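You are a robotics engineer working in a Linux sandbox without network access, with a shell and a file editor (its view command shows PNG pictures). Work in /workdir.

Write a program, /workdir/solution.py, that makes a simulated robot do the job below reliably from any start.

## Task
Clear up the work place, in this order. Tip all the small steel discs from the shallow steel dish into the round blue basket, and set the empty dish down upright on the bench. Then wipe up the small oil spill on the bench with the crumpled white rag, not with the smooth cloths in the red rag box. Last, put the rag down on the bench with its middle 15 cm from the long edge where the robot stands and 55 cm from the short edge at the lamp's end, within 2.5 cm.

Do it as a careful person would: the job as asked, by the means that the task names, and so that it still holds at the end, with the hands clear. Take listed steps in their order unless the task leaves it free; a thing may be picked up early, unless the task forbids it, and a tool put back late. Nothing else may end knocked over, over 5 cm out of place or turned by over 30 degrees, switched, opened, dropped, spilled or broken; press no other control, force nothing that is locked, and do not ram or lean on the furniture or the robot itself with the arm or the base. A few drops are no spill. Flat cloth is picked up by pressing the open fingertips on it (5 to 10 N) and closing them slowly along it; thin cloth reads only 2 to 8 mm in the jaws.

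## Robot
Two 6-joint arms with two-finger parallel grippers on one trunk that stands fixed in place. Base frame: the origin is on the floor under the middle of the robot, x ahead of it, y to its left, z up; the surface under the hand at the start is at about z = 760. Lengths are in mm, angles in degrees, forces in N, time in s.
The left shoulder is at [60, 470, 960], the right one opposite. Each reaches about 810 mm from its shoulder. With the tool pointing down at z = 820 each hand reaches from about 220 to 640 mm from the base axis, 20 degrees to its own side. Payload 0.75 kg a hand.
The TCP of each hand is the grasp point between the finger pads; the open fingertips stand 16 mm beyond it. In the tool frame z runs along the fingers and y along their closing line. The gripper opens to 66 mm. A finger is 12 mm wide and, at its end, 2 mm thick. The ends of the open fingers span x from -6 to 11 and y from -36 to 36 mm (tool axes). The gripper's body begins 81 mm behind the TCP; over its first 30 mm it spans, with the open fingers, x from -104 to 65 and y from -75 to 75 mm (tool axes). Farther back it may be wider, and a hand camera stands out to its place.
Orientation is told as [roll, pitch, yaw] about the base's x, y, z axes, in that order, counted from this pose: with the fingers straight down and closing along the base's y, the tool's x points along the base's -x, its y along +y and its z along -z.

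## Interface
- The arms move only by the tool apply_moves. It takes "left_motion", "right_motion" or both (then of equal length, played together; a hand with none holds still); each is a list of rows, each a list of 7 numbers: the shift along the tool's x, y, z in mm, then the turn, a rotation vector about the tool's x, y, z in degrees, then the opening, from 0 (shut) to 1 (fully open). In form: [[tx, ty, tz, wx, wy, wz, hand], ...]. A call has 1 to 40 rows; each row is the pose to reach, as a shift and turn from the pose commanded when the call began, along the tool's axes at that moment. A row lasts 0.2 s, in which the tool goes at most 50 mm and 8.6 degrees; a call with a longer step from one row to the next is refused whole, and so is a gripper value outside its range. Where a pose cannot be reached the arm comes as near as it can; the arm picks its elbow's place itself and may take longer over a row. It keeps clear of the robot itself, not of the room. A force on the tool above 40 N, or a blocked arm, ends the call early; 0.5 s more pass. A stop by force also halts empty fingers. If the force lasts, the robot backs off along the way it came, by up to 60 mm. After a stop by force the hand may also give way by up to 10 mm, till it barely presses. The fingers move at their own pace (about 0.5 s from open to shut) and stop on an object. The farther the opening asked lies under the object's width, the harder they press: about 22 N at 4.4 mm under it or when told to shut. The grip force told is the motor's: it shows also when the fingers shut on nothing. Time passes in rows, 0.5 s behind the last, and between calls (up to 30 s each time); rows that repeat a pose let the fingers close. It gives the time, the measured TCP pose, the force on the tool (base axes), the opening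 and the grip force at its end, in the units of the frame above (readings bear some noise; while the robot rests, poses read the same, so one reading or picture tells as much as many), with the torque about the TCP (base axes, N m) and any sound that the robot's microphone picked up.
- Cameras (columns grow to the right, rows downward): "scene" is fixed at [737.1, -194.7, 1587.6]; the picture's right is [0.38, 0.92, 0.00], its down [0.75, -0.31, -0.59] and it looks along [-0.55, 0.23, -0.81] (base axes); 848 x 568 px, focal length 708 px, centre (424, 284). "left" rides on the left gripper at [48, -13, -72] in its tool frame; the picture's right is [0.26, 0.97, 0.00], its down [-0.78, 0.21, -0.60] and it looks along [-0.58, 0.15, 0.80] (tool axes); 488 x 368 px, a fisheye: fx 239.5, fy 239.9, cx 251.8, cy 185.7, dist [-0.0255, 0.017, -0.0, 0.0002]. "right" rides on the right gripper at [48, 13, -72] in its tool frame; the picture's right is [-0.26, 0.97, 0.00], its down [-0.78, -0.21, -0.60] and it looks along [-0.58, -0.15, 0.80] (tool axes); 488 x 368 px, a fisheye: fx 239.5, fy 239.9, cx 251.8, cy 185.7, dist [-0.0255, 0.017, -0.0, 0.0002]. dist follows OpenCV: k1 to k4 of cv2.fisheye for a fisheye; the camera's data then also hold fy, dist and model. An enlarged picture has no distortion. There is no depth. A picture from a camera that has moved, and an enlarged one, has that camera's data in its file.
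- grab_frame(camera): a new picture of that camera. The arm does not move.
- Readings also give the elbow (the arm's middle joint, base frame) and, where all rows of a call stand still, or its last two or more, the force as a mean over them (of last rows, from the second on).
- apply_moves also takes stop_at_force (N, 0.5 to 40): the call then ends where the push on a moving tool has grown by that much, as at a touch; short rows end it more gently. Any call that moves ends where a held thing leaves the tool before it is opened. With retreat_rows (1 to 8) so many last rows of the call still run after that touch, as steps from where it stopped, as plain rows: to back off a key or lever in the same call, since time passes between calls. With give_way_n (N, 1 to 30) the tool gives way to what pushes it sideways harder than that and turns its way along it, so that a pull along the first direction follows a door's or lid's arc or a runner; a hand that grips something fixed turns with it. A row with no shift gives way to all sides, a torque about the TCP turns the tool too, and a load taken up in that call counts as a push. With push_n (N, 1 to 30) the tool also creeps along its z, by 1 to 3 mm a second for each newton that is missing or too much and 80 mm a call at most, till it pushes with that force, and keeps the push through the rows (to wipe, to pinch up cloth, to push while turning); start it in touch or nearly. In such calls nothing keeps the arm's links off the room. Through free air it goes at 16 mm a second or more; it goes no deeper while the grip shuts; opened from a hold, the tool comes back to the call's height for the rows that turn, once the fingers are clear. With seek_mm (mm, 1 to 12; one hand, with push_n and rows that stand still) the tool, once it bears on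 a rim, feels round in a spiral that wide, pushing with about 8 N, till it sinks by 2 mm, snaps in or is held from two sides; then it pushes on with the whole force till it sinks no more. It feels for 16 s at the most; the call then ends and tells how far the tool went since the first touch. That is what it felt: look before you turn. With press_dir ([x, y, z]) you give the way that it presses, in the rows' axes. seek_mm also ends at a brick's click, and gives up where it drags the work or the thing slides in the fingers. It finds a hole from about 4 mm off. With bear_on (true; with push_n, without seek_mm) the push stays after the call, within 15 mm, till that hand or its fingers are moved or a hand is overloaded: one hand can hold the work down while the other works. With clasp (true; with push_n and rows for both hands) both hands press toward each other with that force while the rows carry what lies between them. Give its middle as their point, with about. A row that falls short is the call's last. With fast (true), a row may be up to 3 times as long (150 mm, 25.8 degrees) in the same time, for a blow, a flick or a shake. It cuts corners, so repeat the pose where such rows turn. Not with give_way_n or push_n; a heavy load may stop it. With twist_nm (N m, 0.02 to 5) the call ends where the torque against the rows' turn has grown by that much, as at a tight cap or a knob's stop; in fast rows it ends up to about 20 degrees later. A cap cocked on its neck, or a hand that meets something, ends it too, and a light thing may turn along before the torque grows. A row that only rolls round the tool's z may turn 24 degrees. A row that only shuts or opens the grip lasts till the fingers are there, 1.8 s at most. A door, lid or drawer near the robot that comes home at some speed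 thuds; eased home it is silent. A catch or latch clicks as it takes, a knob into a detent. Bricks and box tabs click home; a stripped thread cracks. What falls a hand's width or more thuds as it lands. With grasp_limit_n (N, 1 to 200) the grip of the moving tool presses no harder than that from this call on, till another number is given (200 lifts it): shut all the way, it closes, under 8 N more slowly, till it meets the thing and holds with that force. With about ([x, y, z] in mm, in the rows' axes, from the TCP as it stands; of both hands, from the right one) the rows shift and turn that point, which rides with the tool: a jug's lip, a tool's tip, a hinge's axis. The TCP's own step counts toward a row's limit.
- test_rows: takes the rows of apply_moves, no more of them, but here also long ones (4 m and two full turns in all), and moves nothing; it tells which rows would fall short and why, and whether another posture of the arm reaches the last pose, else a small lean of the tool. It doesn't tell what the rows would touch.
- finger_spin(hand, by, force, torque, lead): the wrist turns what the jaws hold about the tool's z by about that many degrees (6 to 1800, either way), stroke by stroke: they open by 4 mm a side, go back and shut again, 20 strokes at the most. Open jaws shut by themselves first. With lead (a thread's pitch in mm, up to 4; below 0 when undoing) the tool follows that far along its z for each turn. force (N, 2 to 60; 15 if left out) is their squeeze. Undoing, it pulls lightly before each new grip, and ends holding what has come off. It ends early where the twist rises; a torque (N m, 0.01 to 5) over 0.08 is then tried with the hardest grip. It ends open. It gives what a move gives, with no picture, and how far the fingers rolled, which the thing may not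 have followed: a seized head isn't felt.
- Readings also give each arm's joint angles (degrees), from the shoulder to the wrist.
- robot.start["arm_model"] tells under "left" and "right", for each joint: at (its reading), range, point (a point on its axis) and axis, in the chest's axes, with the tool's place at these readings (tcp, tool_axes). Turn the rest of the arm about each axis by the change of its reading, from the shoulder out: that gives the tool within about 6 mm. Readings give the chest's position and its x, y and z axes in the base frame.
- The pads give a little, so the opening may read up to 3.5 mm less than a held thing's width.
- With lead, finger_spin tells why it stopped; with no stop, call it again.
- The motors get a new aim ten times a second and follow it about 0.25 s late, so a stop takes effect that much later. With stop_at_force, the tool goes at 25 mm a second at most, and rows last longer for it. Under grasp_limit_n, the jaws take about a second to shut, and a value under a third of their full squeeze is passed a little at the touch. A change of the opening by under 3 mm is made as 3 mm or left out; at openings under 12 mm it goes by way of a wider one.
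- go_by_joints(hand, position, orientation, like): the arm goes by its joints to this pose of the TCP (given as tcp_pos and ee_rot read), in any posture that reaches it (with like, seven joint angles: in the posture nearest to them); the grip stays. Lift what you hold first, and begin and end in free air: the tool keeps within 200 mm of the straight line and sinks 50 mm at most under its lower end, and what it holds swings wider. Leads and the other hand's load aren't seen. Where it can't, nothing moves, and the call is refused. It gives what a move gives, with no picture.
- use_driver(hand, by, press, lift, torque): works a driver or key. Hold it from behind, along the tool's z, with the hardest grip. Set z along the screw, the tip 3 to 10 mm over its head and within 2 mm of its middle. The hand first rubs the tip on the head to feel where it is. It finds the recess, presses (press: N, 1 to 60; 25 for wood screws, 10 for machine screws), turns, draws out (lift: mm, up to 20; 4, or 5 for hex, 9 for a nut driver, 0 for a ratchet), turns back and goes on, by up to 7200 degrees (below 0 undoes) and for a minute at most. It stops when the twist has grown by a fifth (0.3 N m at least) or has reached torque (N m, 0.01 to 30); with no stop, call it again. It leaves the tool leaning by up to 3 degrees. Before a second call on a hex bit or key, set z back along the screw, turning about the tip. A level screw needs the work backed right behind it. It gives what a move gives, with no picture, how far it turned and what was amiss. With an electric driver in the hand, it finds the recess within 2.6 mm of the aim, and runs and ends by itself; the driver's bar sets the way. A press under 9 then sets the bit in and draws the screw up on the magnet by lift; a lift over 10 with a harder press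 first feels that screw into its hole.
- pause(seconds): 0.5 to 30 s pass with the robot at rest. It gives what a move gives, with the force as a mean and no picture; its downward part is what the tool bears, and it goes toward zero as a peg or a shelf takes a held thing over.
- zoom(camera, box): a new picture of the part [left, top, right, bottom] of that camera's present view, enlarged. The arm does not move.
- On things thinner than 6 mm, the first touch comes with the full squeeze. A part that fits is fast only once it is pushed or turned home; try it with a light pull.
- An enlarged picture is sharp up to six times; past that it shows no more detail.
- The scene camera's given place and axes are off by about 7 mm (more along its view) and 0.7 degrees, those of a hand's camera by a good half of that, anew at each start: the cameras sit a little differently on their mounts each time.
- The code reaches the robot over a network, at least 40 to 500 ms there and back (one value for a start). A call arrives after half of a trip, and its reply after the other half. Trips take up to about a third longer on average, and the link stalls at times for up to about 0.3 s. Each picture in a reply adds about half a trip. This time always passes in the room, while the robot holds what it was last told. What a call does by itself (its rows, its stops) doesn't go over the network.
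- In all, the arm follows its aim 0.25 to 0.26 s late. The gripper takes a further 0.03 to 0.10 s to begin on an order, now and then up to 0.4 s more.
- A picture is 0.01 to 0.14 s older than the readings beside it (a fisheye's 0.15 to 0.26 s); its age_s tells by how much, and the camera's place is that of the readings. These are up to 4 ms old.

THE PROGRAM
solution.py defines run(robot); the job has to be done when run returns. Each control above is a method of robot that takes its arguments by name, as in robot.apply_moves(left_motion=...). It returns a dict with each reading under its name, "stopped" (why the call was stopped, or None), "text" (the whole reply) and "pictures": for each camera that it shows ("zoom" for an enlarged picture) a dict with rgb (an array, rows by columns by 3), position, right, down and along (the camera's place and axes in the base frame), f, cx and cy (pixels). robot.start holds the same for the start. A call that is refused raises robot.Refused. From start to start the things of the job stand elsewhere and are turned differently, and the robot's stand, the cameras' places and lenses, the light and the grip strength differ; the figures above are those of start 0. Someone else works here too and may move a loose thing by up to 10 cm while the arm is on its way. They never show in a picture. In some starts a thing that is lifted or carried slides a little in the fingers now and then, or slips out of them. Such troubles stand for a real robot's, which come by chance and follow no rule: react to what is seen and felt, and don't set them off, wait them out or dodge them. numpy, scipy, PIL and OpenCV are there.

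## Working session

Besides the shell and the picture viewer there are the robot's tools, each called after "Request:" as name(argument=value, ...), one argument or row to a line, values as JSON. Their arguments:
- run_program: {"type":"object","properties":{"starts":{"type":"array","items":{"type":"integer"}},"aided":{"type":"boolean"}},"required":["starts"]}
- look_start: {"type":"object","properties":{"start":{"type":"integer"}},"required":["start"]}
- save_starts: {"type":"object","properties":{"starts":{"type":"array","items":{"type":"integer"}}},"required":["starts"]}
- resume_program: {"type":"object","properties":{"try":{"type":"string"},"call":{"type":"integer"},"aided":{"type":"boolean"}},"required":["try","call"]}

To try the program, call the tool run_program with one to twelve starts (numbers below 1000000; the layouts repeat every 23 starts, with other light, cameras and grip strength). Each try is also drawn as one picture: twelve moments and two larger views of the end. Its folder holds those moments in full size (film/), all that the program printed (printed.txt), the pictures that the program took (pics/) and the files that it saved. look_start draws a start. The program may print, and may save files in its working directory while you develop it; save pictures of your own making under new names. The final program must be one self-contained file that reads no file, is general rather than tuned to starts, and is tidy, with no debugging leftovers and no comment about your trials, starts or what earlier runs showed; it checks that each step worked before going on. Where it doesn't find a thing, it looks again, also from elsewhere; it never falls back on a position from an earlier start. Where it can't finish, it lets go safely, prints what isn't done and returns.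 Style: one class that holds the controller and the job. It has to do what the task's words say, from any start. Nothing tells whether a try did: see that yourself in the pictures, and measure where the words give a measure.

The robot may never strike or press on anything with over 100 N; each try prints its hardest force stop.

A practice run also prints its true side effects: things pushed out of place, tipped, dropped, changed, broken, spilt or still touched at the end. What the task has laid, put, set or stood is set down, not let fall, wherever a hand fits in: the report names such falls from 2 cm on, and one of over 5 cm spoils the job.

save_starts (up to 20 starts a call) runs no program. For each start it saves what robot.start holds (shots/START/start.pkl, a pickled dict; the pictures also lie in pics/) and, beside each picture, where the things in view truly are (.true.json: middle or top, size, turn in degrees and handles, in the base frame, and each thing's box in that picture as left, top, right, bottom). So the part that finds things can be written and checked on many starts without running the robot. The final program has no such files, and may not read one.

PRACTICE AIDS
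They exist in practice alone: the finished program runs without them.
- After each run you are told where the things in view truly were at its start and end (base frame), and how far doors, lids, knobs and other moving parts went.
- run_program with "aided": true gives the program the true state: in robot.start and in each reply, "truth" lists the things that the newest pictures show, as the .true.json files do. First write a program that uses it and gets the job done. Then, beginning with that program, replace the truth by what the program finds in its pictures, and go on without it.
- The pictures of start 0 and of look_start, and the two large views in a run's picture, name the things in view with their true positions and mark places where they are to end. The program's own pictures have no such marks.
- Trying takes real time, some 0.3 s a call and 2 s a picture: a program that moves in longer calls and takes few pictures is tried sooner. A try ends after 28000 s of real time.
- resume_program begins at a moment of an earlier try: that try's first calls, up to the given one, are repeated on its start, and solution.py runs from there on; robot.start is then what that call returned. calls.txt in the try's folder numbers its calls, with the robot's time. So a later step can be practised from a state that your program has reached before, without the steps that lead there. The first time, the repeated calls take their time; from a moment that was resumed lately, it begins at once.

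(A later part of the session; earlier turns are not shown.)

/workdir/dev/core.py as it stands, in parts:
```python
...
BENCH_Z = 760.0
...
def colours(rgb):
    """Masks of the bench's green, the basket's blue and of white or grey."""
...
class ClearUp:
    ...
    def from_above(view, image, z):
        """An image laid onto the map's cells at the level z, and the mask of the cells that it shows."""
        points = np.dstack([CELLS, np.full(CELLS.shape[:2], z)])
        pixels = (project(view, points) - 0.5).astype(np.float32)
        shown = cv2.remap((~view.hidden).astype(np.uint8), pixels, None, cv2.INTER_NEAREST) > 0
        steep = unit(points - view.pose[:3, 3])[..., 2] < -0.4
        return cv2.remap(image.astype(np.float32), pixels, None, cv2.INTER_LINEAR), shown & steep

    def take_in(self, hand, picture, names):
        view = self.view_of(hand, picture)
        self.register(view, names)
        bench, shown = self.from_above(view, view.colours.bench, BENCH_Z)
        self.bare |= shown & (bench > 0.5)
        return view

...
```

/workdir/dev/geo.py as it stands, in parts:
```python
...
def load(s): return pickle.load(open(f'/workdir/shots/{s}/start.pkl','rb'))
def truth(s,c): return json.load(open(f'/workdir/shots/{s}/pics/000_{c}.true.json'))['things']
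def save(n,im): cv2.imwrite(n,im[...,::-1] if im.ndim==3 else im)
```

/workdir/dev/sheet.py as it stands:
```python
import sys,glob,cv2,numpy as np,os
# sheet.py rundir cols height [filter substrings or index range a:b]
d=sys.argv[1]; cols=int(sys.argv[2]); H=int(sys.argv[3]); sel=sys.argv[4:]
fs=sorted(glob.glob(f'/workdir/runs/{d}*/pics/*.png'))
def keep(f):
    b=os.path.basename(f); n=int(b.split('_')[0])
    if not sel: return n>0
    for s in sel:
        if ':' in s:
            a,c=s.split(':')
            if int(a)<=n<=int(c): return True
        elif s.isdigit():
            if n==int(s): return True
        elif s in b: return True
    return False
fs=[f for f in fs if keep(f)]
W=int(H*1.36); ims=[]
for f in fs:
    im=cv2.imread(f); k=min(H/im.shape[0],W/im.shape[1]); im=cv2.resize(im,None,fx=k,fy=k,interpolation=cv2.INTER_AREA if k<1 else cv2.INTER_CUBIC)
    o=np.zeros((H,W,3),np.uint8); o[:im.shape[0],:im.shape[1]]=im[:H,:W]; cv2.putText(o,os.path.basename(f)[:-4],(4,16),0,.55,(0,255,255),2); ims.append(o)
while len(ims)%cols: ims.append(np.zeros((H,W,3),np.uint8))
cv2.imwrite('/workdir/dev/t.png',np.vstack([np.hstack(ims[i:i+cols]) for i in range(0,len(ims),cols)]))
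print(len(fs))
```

View /workdir/dev/t.png

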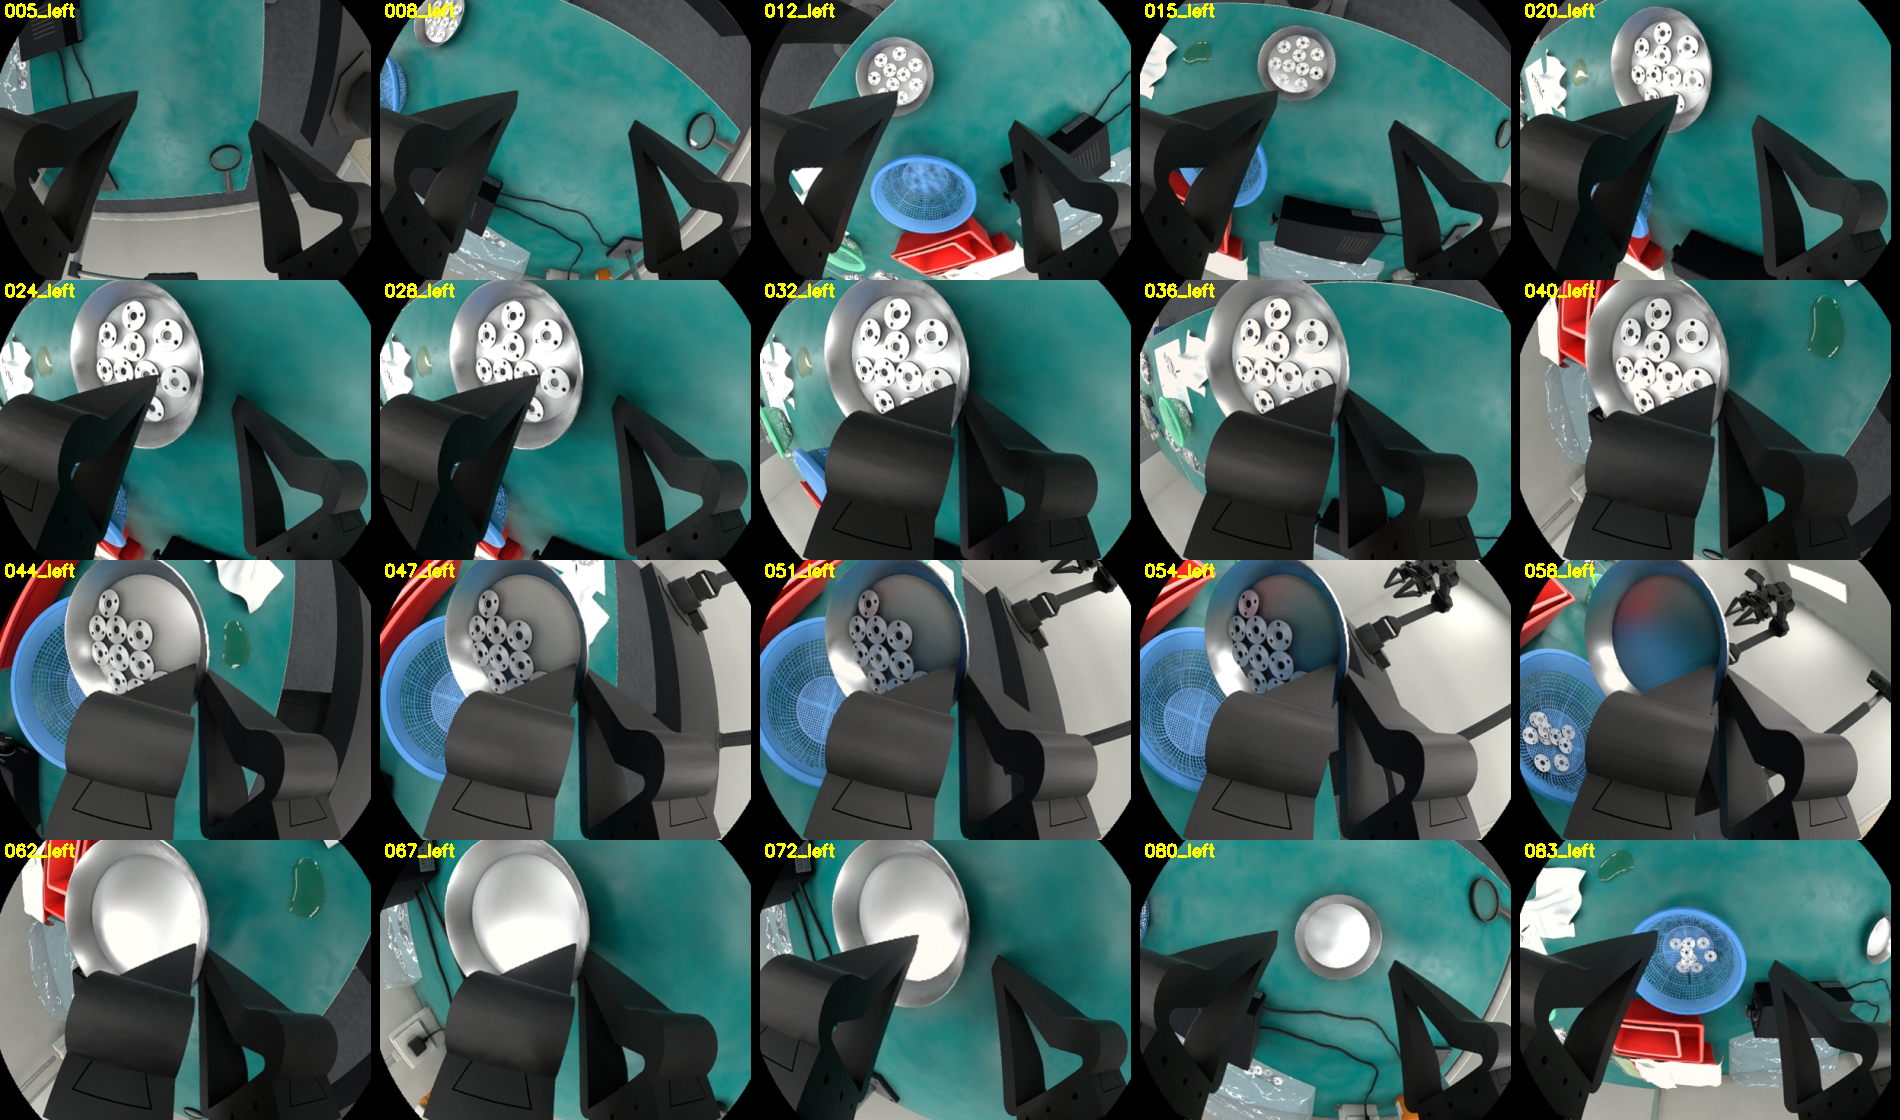

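View /workdir/runs/007_start12/film.png

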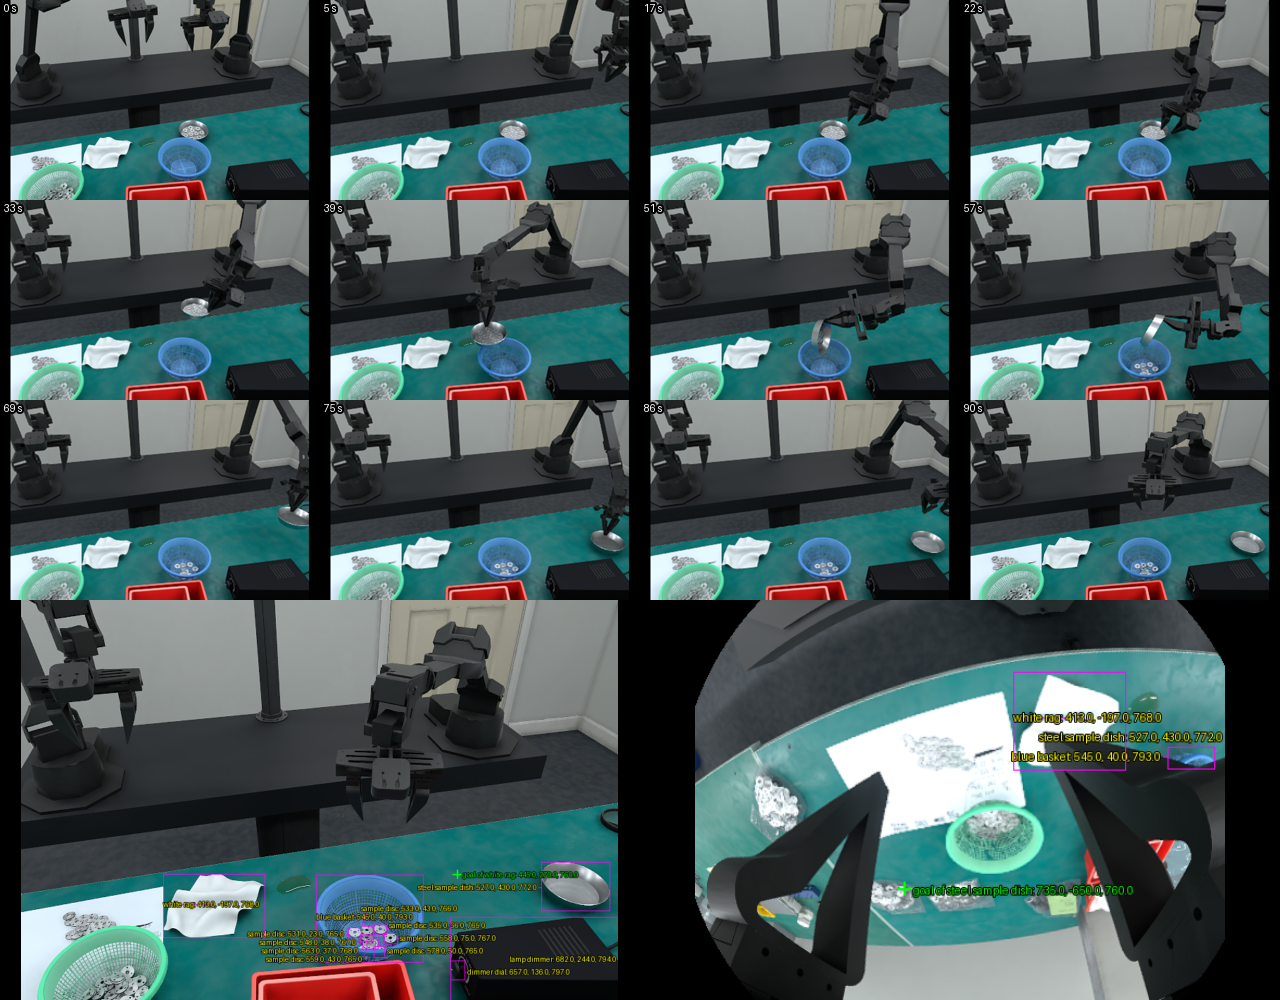

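```bash
cd /workdir; sed -n 12,32p runs/007_start12/printed.txt | cut -c1-170; python3 dev/sheet.py 005 4 300; cp dev/t.png dev/h.png; python3 dev/sheet.py 006 4 300; cat runs/005_start0/printed.txt | cut -c1-200
```

```text
#14  15.5 travel<grasp_dish        l true [395.2 199.3 889.1] read [403.3, 201.2, 888.1] F [14. -8. -3.] w 66.0 0.1  
#15  17.3 grasp_dish<empty_dish    l true [398.  199.9 823.1] read [405.9, 202.9, 822.3] F [ 4. -0.  5.] w 44.0 0.1  
   pic#17 left saw ['dish'] basket [532.7  38. ] dish [378.6 126.5] goal [442.1 265.2] skew -0.0
#18  20.4 nudge<grasp_dish         l true [388.5 184.3 787.3] read [396.8, 185.4, 785.7] F [-9.  8.  5.] w 44.0 0.1  
#19  21.1 nudge<settle             l true [393.3 179.1 785.9] read [401.6, 180.1, 784.4] F [-11.   8.   3.] w 44.0 0.1  
   pic#21 left saw ['dish'] basket [532.5  38.1] dish [378.4 126.7] goal [442.  264.5] skew -0.1
#22  24.2 press<grasp_dish         l true [393.  179.8 785.5] read [401.8, 179.6, 783.7] F [-8.  8.  9.] w 44.0 0.1  
   pic#24 left saw ['dish'] basket [532.5  38.2] dish [378.5 126.9] goal [442.1 264.5] skew -0.1
#25  27.4 set_jaws<grasp_dish      l true [392.9 178.5 784. ] read [401.9, 178.1, 781.9] F [-1.  1.  5.] w 3.2 32.9  
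   pic#27 left saw [] basket [532.5  38.2] dish [378.5 126.9] goal [442.1 264.5] skew -0.1
#28  31.6 empty_dish<run           l true [387.3 183.2 880.5] read [396.5, 181.8, 878.7] F [ -1.   1. -10.] w 3.2 32.9  
   pic#30 left saw ['long'] basket [532.2  38.4] dish [378.2 127. ] goal [441.8 263.4] skew -0.1
#31  37.5 empty_dish<run           l true [438.5   7.  889.5] read [444.3, -1.1, 893.2] F [-12.  20.  -2.] w 3.2 33.5  
   pic#33 left saw [] basket [532.2  38.4] dish [378.2 127. ] goal [441.8 263.4] skew -0.1
#34  43.6 empty_dish<run           l true [455.   23.3 888.6] read [463.6, 20.9, 889.6] F [ 17. -15.  -4.] w 3.2 32.8  
   pic#36 left saw [] basket [532.2  38.4] dish [378.2 127. ] goal [441.8 263.4] skew -0.1
#37  47.5 empty_dish<run           l true [475.9  45.6 918.5] read [483.5, 44.7, 915.4] F [-12.   6.   2.] w 3.2 33.1  
   pic#39 left saw [] basket [532.2  38.4] dish [378.2 127. ] goal [441.8 263.4] skew -0.1
#40  50.5 empty_dish<run           l true [489.3  62.9 920.8] read [495.6, 61.5, 915.7] F [-20.   8.   2.] w 3.2 32.8  
   pic#42 left saw [] basket [532.2  38.4] dish [378.2 127. ] goal [441.8 263.4] skew -0.1
#43  53.6 empty_dish<run           l true [504.4  80.1 928.1] read [509.5, 77.5, 921.9] F [-21.   8.   4.] w 3.2 32.8  
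10
10
  1.2 go       [331.8, 247.0, 1038.9] [1.3, 1.7, 0.0] F [11.8, -9.7, 5.3] w 66.0 0.0  
  2.6 go       [338.8, -60.1, 858.8] [-0.3, 0.2, -0.1] F [2.2, 4.0, 5.9] w 66.0 0.0  
  3.5 go       [349.2, -79.4, 808.9] [-0.2, 0.2, -0.1] F [2.6, 4.1, 5.5] w 66.0 0.2  
  5.8 touch5   [349.7, -79.2, 778.7] [0.1, 0.0, 0.5] F [5.1, 5.7, 2.6] w 64.9 0.0 stopped in row 9 (right hand): the force on the tool changed by as much as was asked; the commanded pose now lies on t
  7.4 pause    [349.7, -79.5, 778.8] [0.0, 0.0, 0.6] F [6.1, 5.5, 2.0] w 65.3 0.0  
  8.2 up       [346.0, -84.6, 791.7] [-1.3, 1.0, 0.2] F [1.0, 0.8, -8.3] w 66.0 0.1  
  9.3 touch3   [345.8, -84.7, 792.9] [-1.3, 1.0, 0.2] F [6.2, 6.8, 0.4] w 66.0 0.0 stopped in row 3 (right hand): the force on the tool changed by as much as was asked; the commanded pose now lies on 
 10.1 up       [341.8, -89.6, 806.5] [-2.6, 2.0, 0.2] F [-1.7, -2.0, -9.2] w 66.0 0.1  
 11.4 go       [309.6, -198.3, 846.1] [-1.7, 1.6, 0.1] F [9.9, 12.7, -4.9] w 66.0 0.1  
 12.4 go       [312.1, -196.2, 811.2] [-0.2, 0.1, 0.2] F [2.1, 3.3, 6.2] w 66.0 0.0  
 15.1 touchrag [313.0, -195.7, 779.3] [0.0, 0.0, 0.3] F [0.3, -0.1, 3.0] w 65.6 0.0 stopped in row 10 (right hand): the force on the tool changed by as much as was asked; the commanded pose now lies o
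 16.6 press    [315.6, -192.7, 778.4] [0.8, -0.8, 0.4] F [-1.8, -3.5, 18.4] w 65.1 0.0  
 26.9 pinch    [316.1, -191.0, 778.2] [1.0, -1.0, 0.1] F [-1.2, -1.3, 13.1] w 3.1 5.1  
{'name': 'white rag', 'centre': [309.0, -192.0, 768.0], 'corners': [[382.0, -156.0, 761.0], [298.0, -126.0, 768.0], [213.0, -217.0, 782.0], [327.0, -268.0, 762.0]], 'top_z': 795.0, 'own_corners': [[21
 28.4 lift     [309.7, -198.9, 876.5] [-1.3, 1.0, 0.1] F [-1.6, -0.2, -9.5] w 2.2 2.8  
{'name': 'white rag', 'centre': [304.0, -199.0, 846.0], 'corners': [[368.0, -203.0, 828.0], [361.0, -169.0, 829.0], [211.0, -211.0, 852.0], [237.0, -229.0, 875.0]], 'top_z': 886.0, 'own_corners': [[21
 30.2 mv       [290.3, -56.0, 871.1] [-0.1, -0.2, 0.2] F [-8.6, -17.0, -0.2] w 2.2 2.0  
 31.1 mv       [291.9, -51.1, 816.5] [0.3, -0.4, 0.2] F [2.3, 3.0, 6.0] w 2.2 2.4  
 34.1 touch    [292.7, -49.2, 779.4] [0.6, -0.5, 0.3] F [2.1, 5.1, 1.7] w 2.2 2.6 stopped in row 12 (right hand): the force on the tool changed by as much as was asked; the commanded pose now lies on 
{'name': 'white rag', 'centre': [286.0, -50.0, 769.0], 'corners': [[342.0, -79.0, 764.0], [333.0, -16.0, 760.0], [202.0, -24.0, 760.0], [219.0, -65.0, 780.0]], 'top_z': 792.0, 'own_corners': [[202.0, 
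 38.0 wipe     [297.4, -49.0, 779.4] [1.7, -1.2, 0.2] F [-7.7, -19.3, 11.6] w 2.2 2.6  
{'name': 'white rag', 'centre': [290.0, -50.0, 769.0], 'corners': [[349.0, -82.0, 766.0], [342.0, -19.0, 761.0], [195.0, -29.0, 764.0], [231.0, -63.0, 774.0]], 'top_z': 787.0, 'own_corners': [[195.0, 
 39.4 lift     [290.3, -55.0, 849.8] [-1.1, 0.4, 0.3] F [-0.7, -1.6, -9.2] w 2.2 2.6  
 41.2 away     [292.3, -199.0, 889.4] [0.0, 0.3, 0.3] F [9.8, 12.8, -1.5] w 2.2 2.9  
[{'name': 'steel sample dish', 'centre': [278.0, 94.0, 772.0], 'size': [110.0, 107.0, 23.0], 'yaw': 168.0, 'tilt': 0, 'foot_top_z': [760.0, 783.0]}, {'name': 'blue basket', 'centre': [445.0, 40.0, 793
```

View /workdir/dev/h.png

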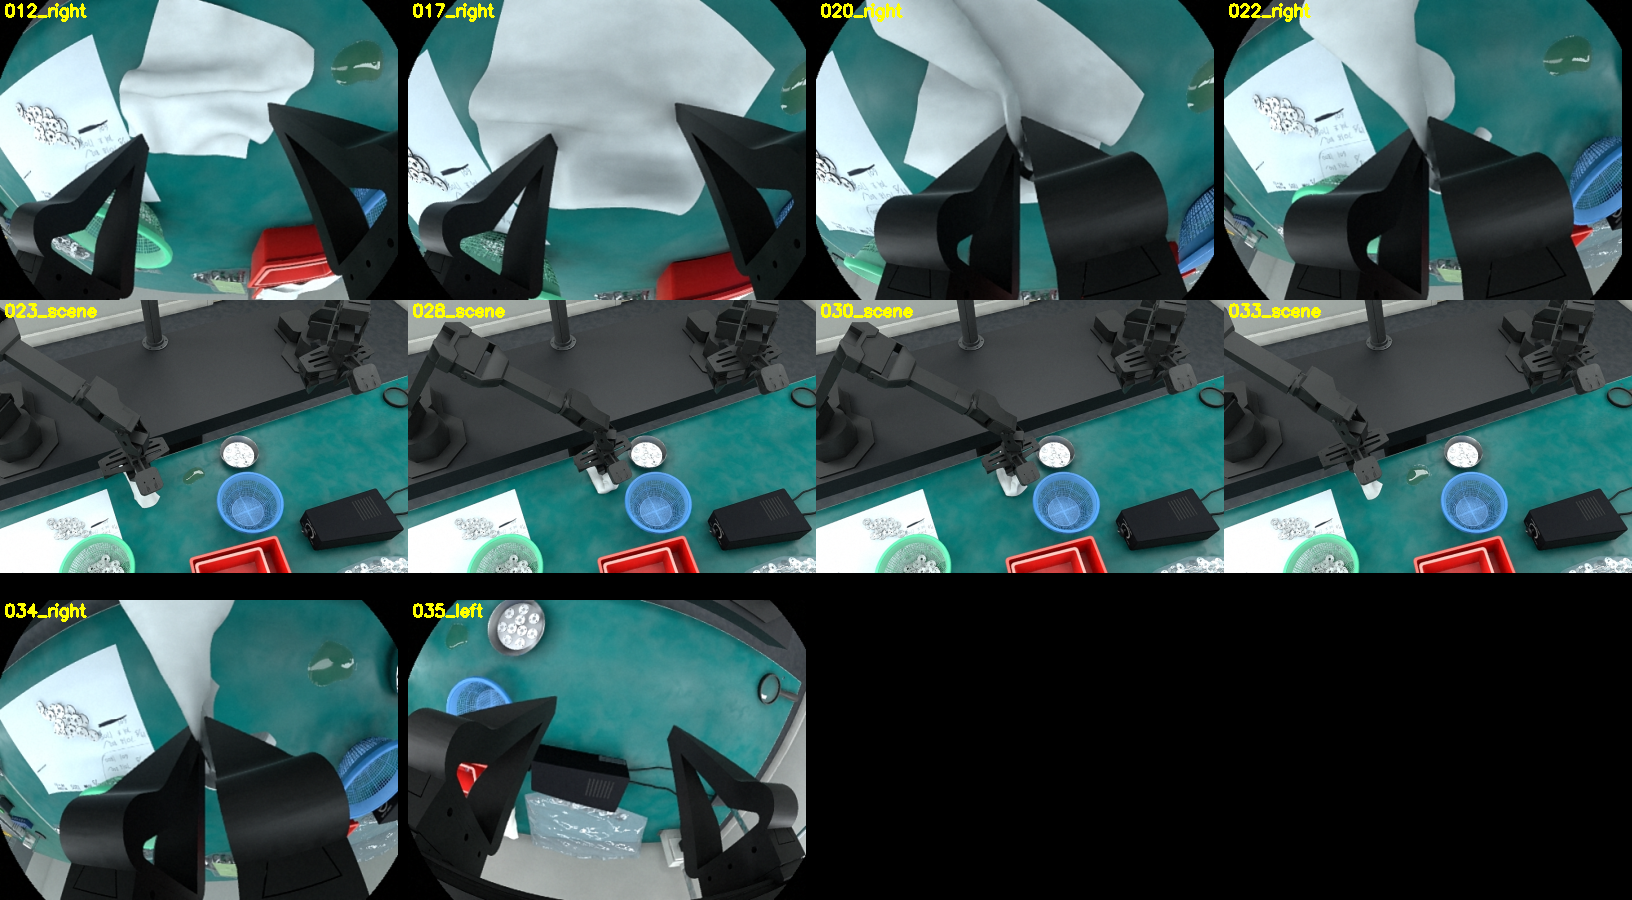

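View /workdir/dev/t.png

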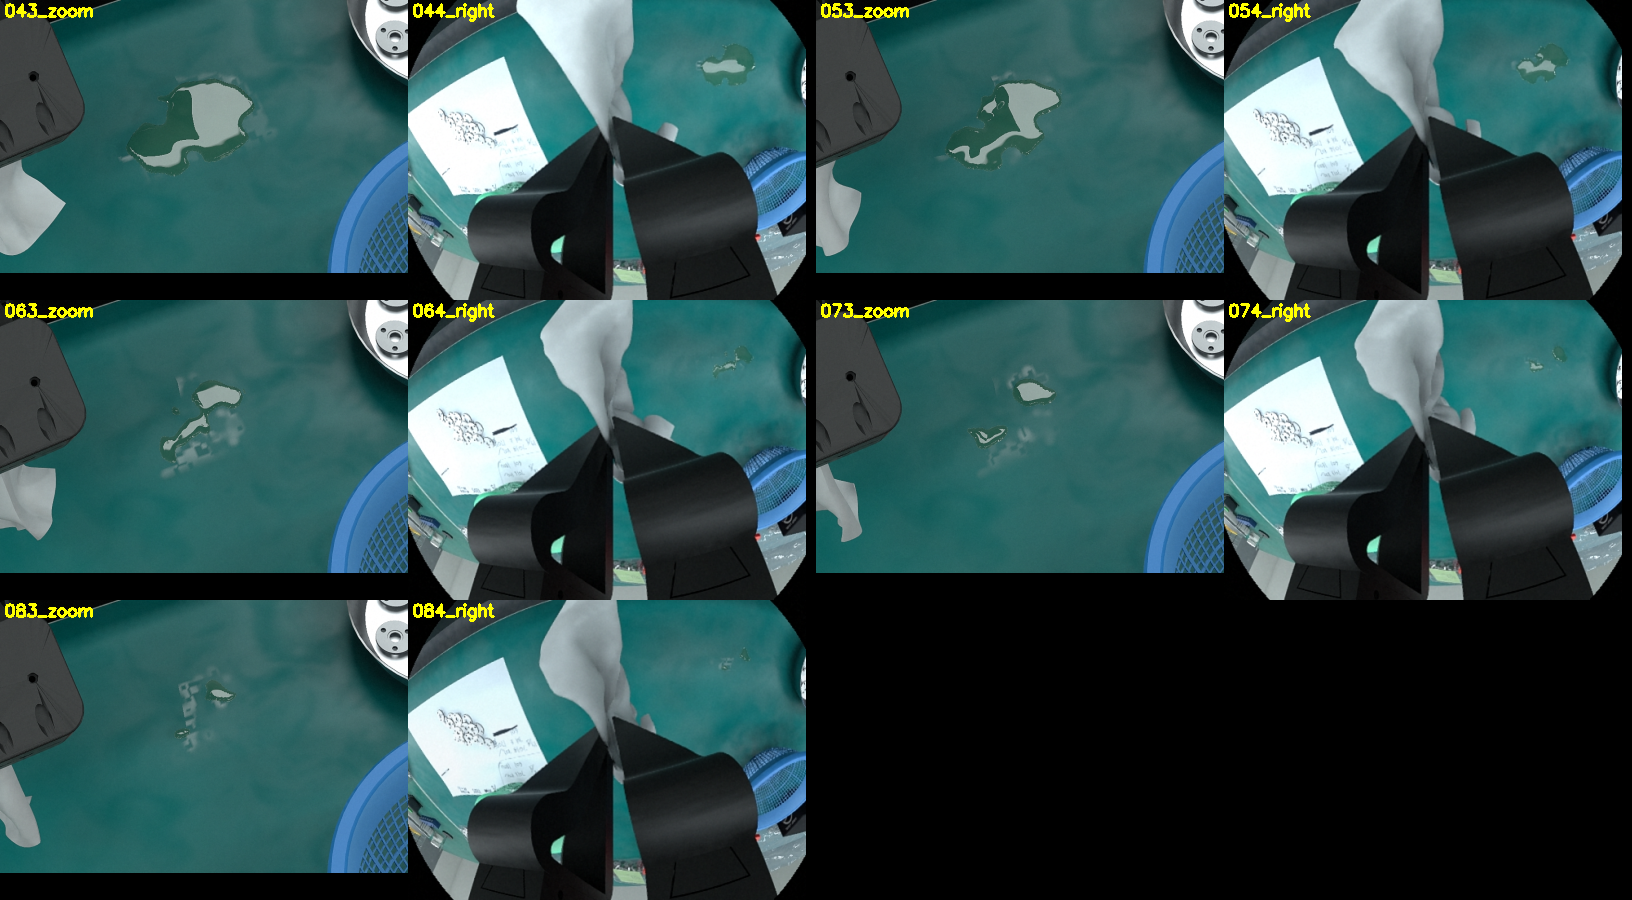

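```bash
cd /workdir/dev; cat > t_oil.py <<'E'
from core import *
from geo import load,truth,save
import sys
ims=[]
for s in range(int(sys.argv[1]),int(sys.argv[2])):
    d=load(s); j=ClearUp(SimpleNamespace(start=d))
    for h in('left','right'): v=j.take_in(h,d['pictures'][h],['basket','dish','long'])
    rgb,shown=j.from_above(v,v.rgb,BENCH_Z)
    bench=(j.from_above(v,v.colours.bench,BENCH_Z)[0]>.5)&shown
    lin=(rgb/255)**2.2; R,G,B=lin.transpose(2,0,1)
    ref=np.median((G-R)[bench]); k=np.median(((G-B)/(G-R+1e-6))[bench])
    f=((G-B)-k*(G-R))/ref
    g=(G+B-2*R)/np.median((G+B-2*R)[bench])
    T={x['name']:np.array(x['centre'][:2]) for c in('scene','left','right') for x in truth(s,c) if 'centre' in x}
    o=((T['blue basket']-[445,40])/2).astype(int); sl=np.s_[30+o[0]:170+o[0],130+o[1]:350+o[1]]
    a=(rgb*shown[...,None])[sl]; b=np.repeat((np.clip(f*400+80,0,255)*shown)[sl][...,None],3,2); c=np.repeat((np.clip(g*150,0,255)*shown)[sl][...,None],3,2)
    ims.append(np.hstack([a,b,c]).astype(np.uint8)); print(s,round(k,2),round(ref,3),end='; ')
save('t.png',np.vstack([np.hstack(ims[i:i+3]) for i in range(0,len(ims),3)]))
E
python3 t_oil.py 0 30
```

```text
0 -0.02 0.192; 1 0.1 0.206; 2 -0.02 0.268; 3 0.08 0.162; 4 0.02 0.267; 5 0.03 0.206; 6 0.03 0.126; 7 0.02 0.198; 8 -0.01 0.235; 9 0.01 0.2; 10 0.03 0.163; 11 0.02 0.206; 12 0.06 0.233; 13 0.09 0.194; 14 0.01 0.239; 15 0.09 0.23; 16 -0.0 0.203; 17 0.13 0.196; 18 0.01 0.189; 19 0.11 0.181; 20 0.05 0.188; 21 -0.02 0.238; 22 0.1 0.189; 23 -0.06 0.165; 24 0.05 0.223; 25 0.03 0.252; 26 0.11 0.176; 27 -0.02 0.168; 28 -0.04 0.275; 29 0.04 0.148; 
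```

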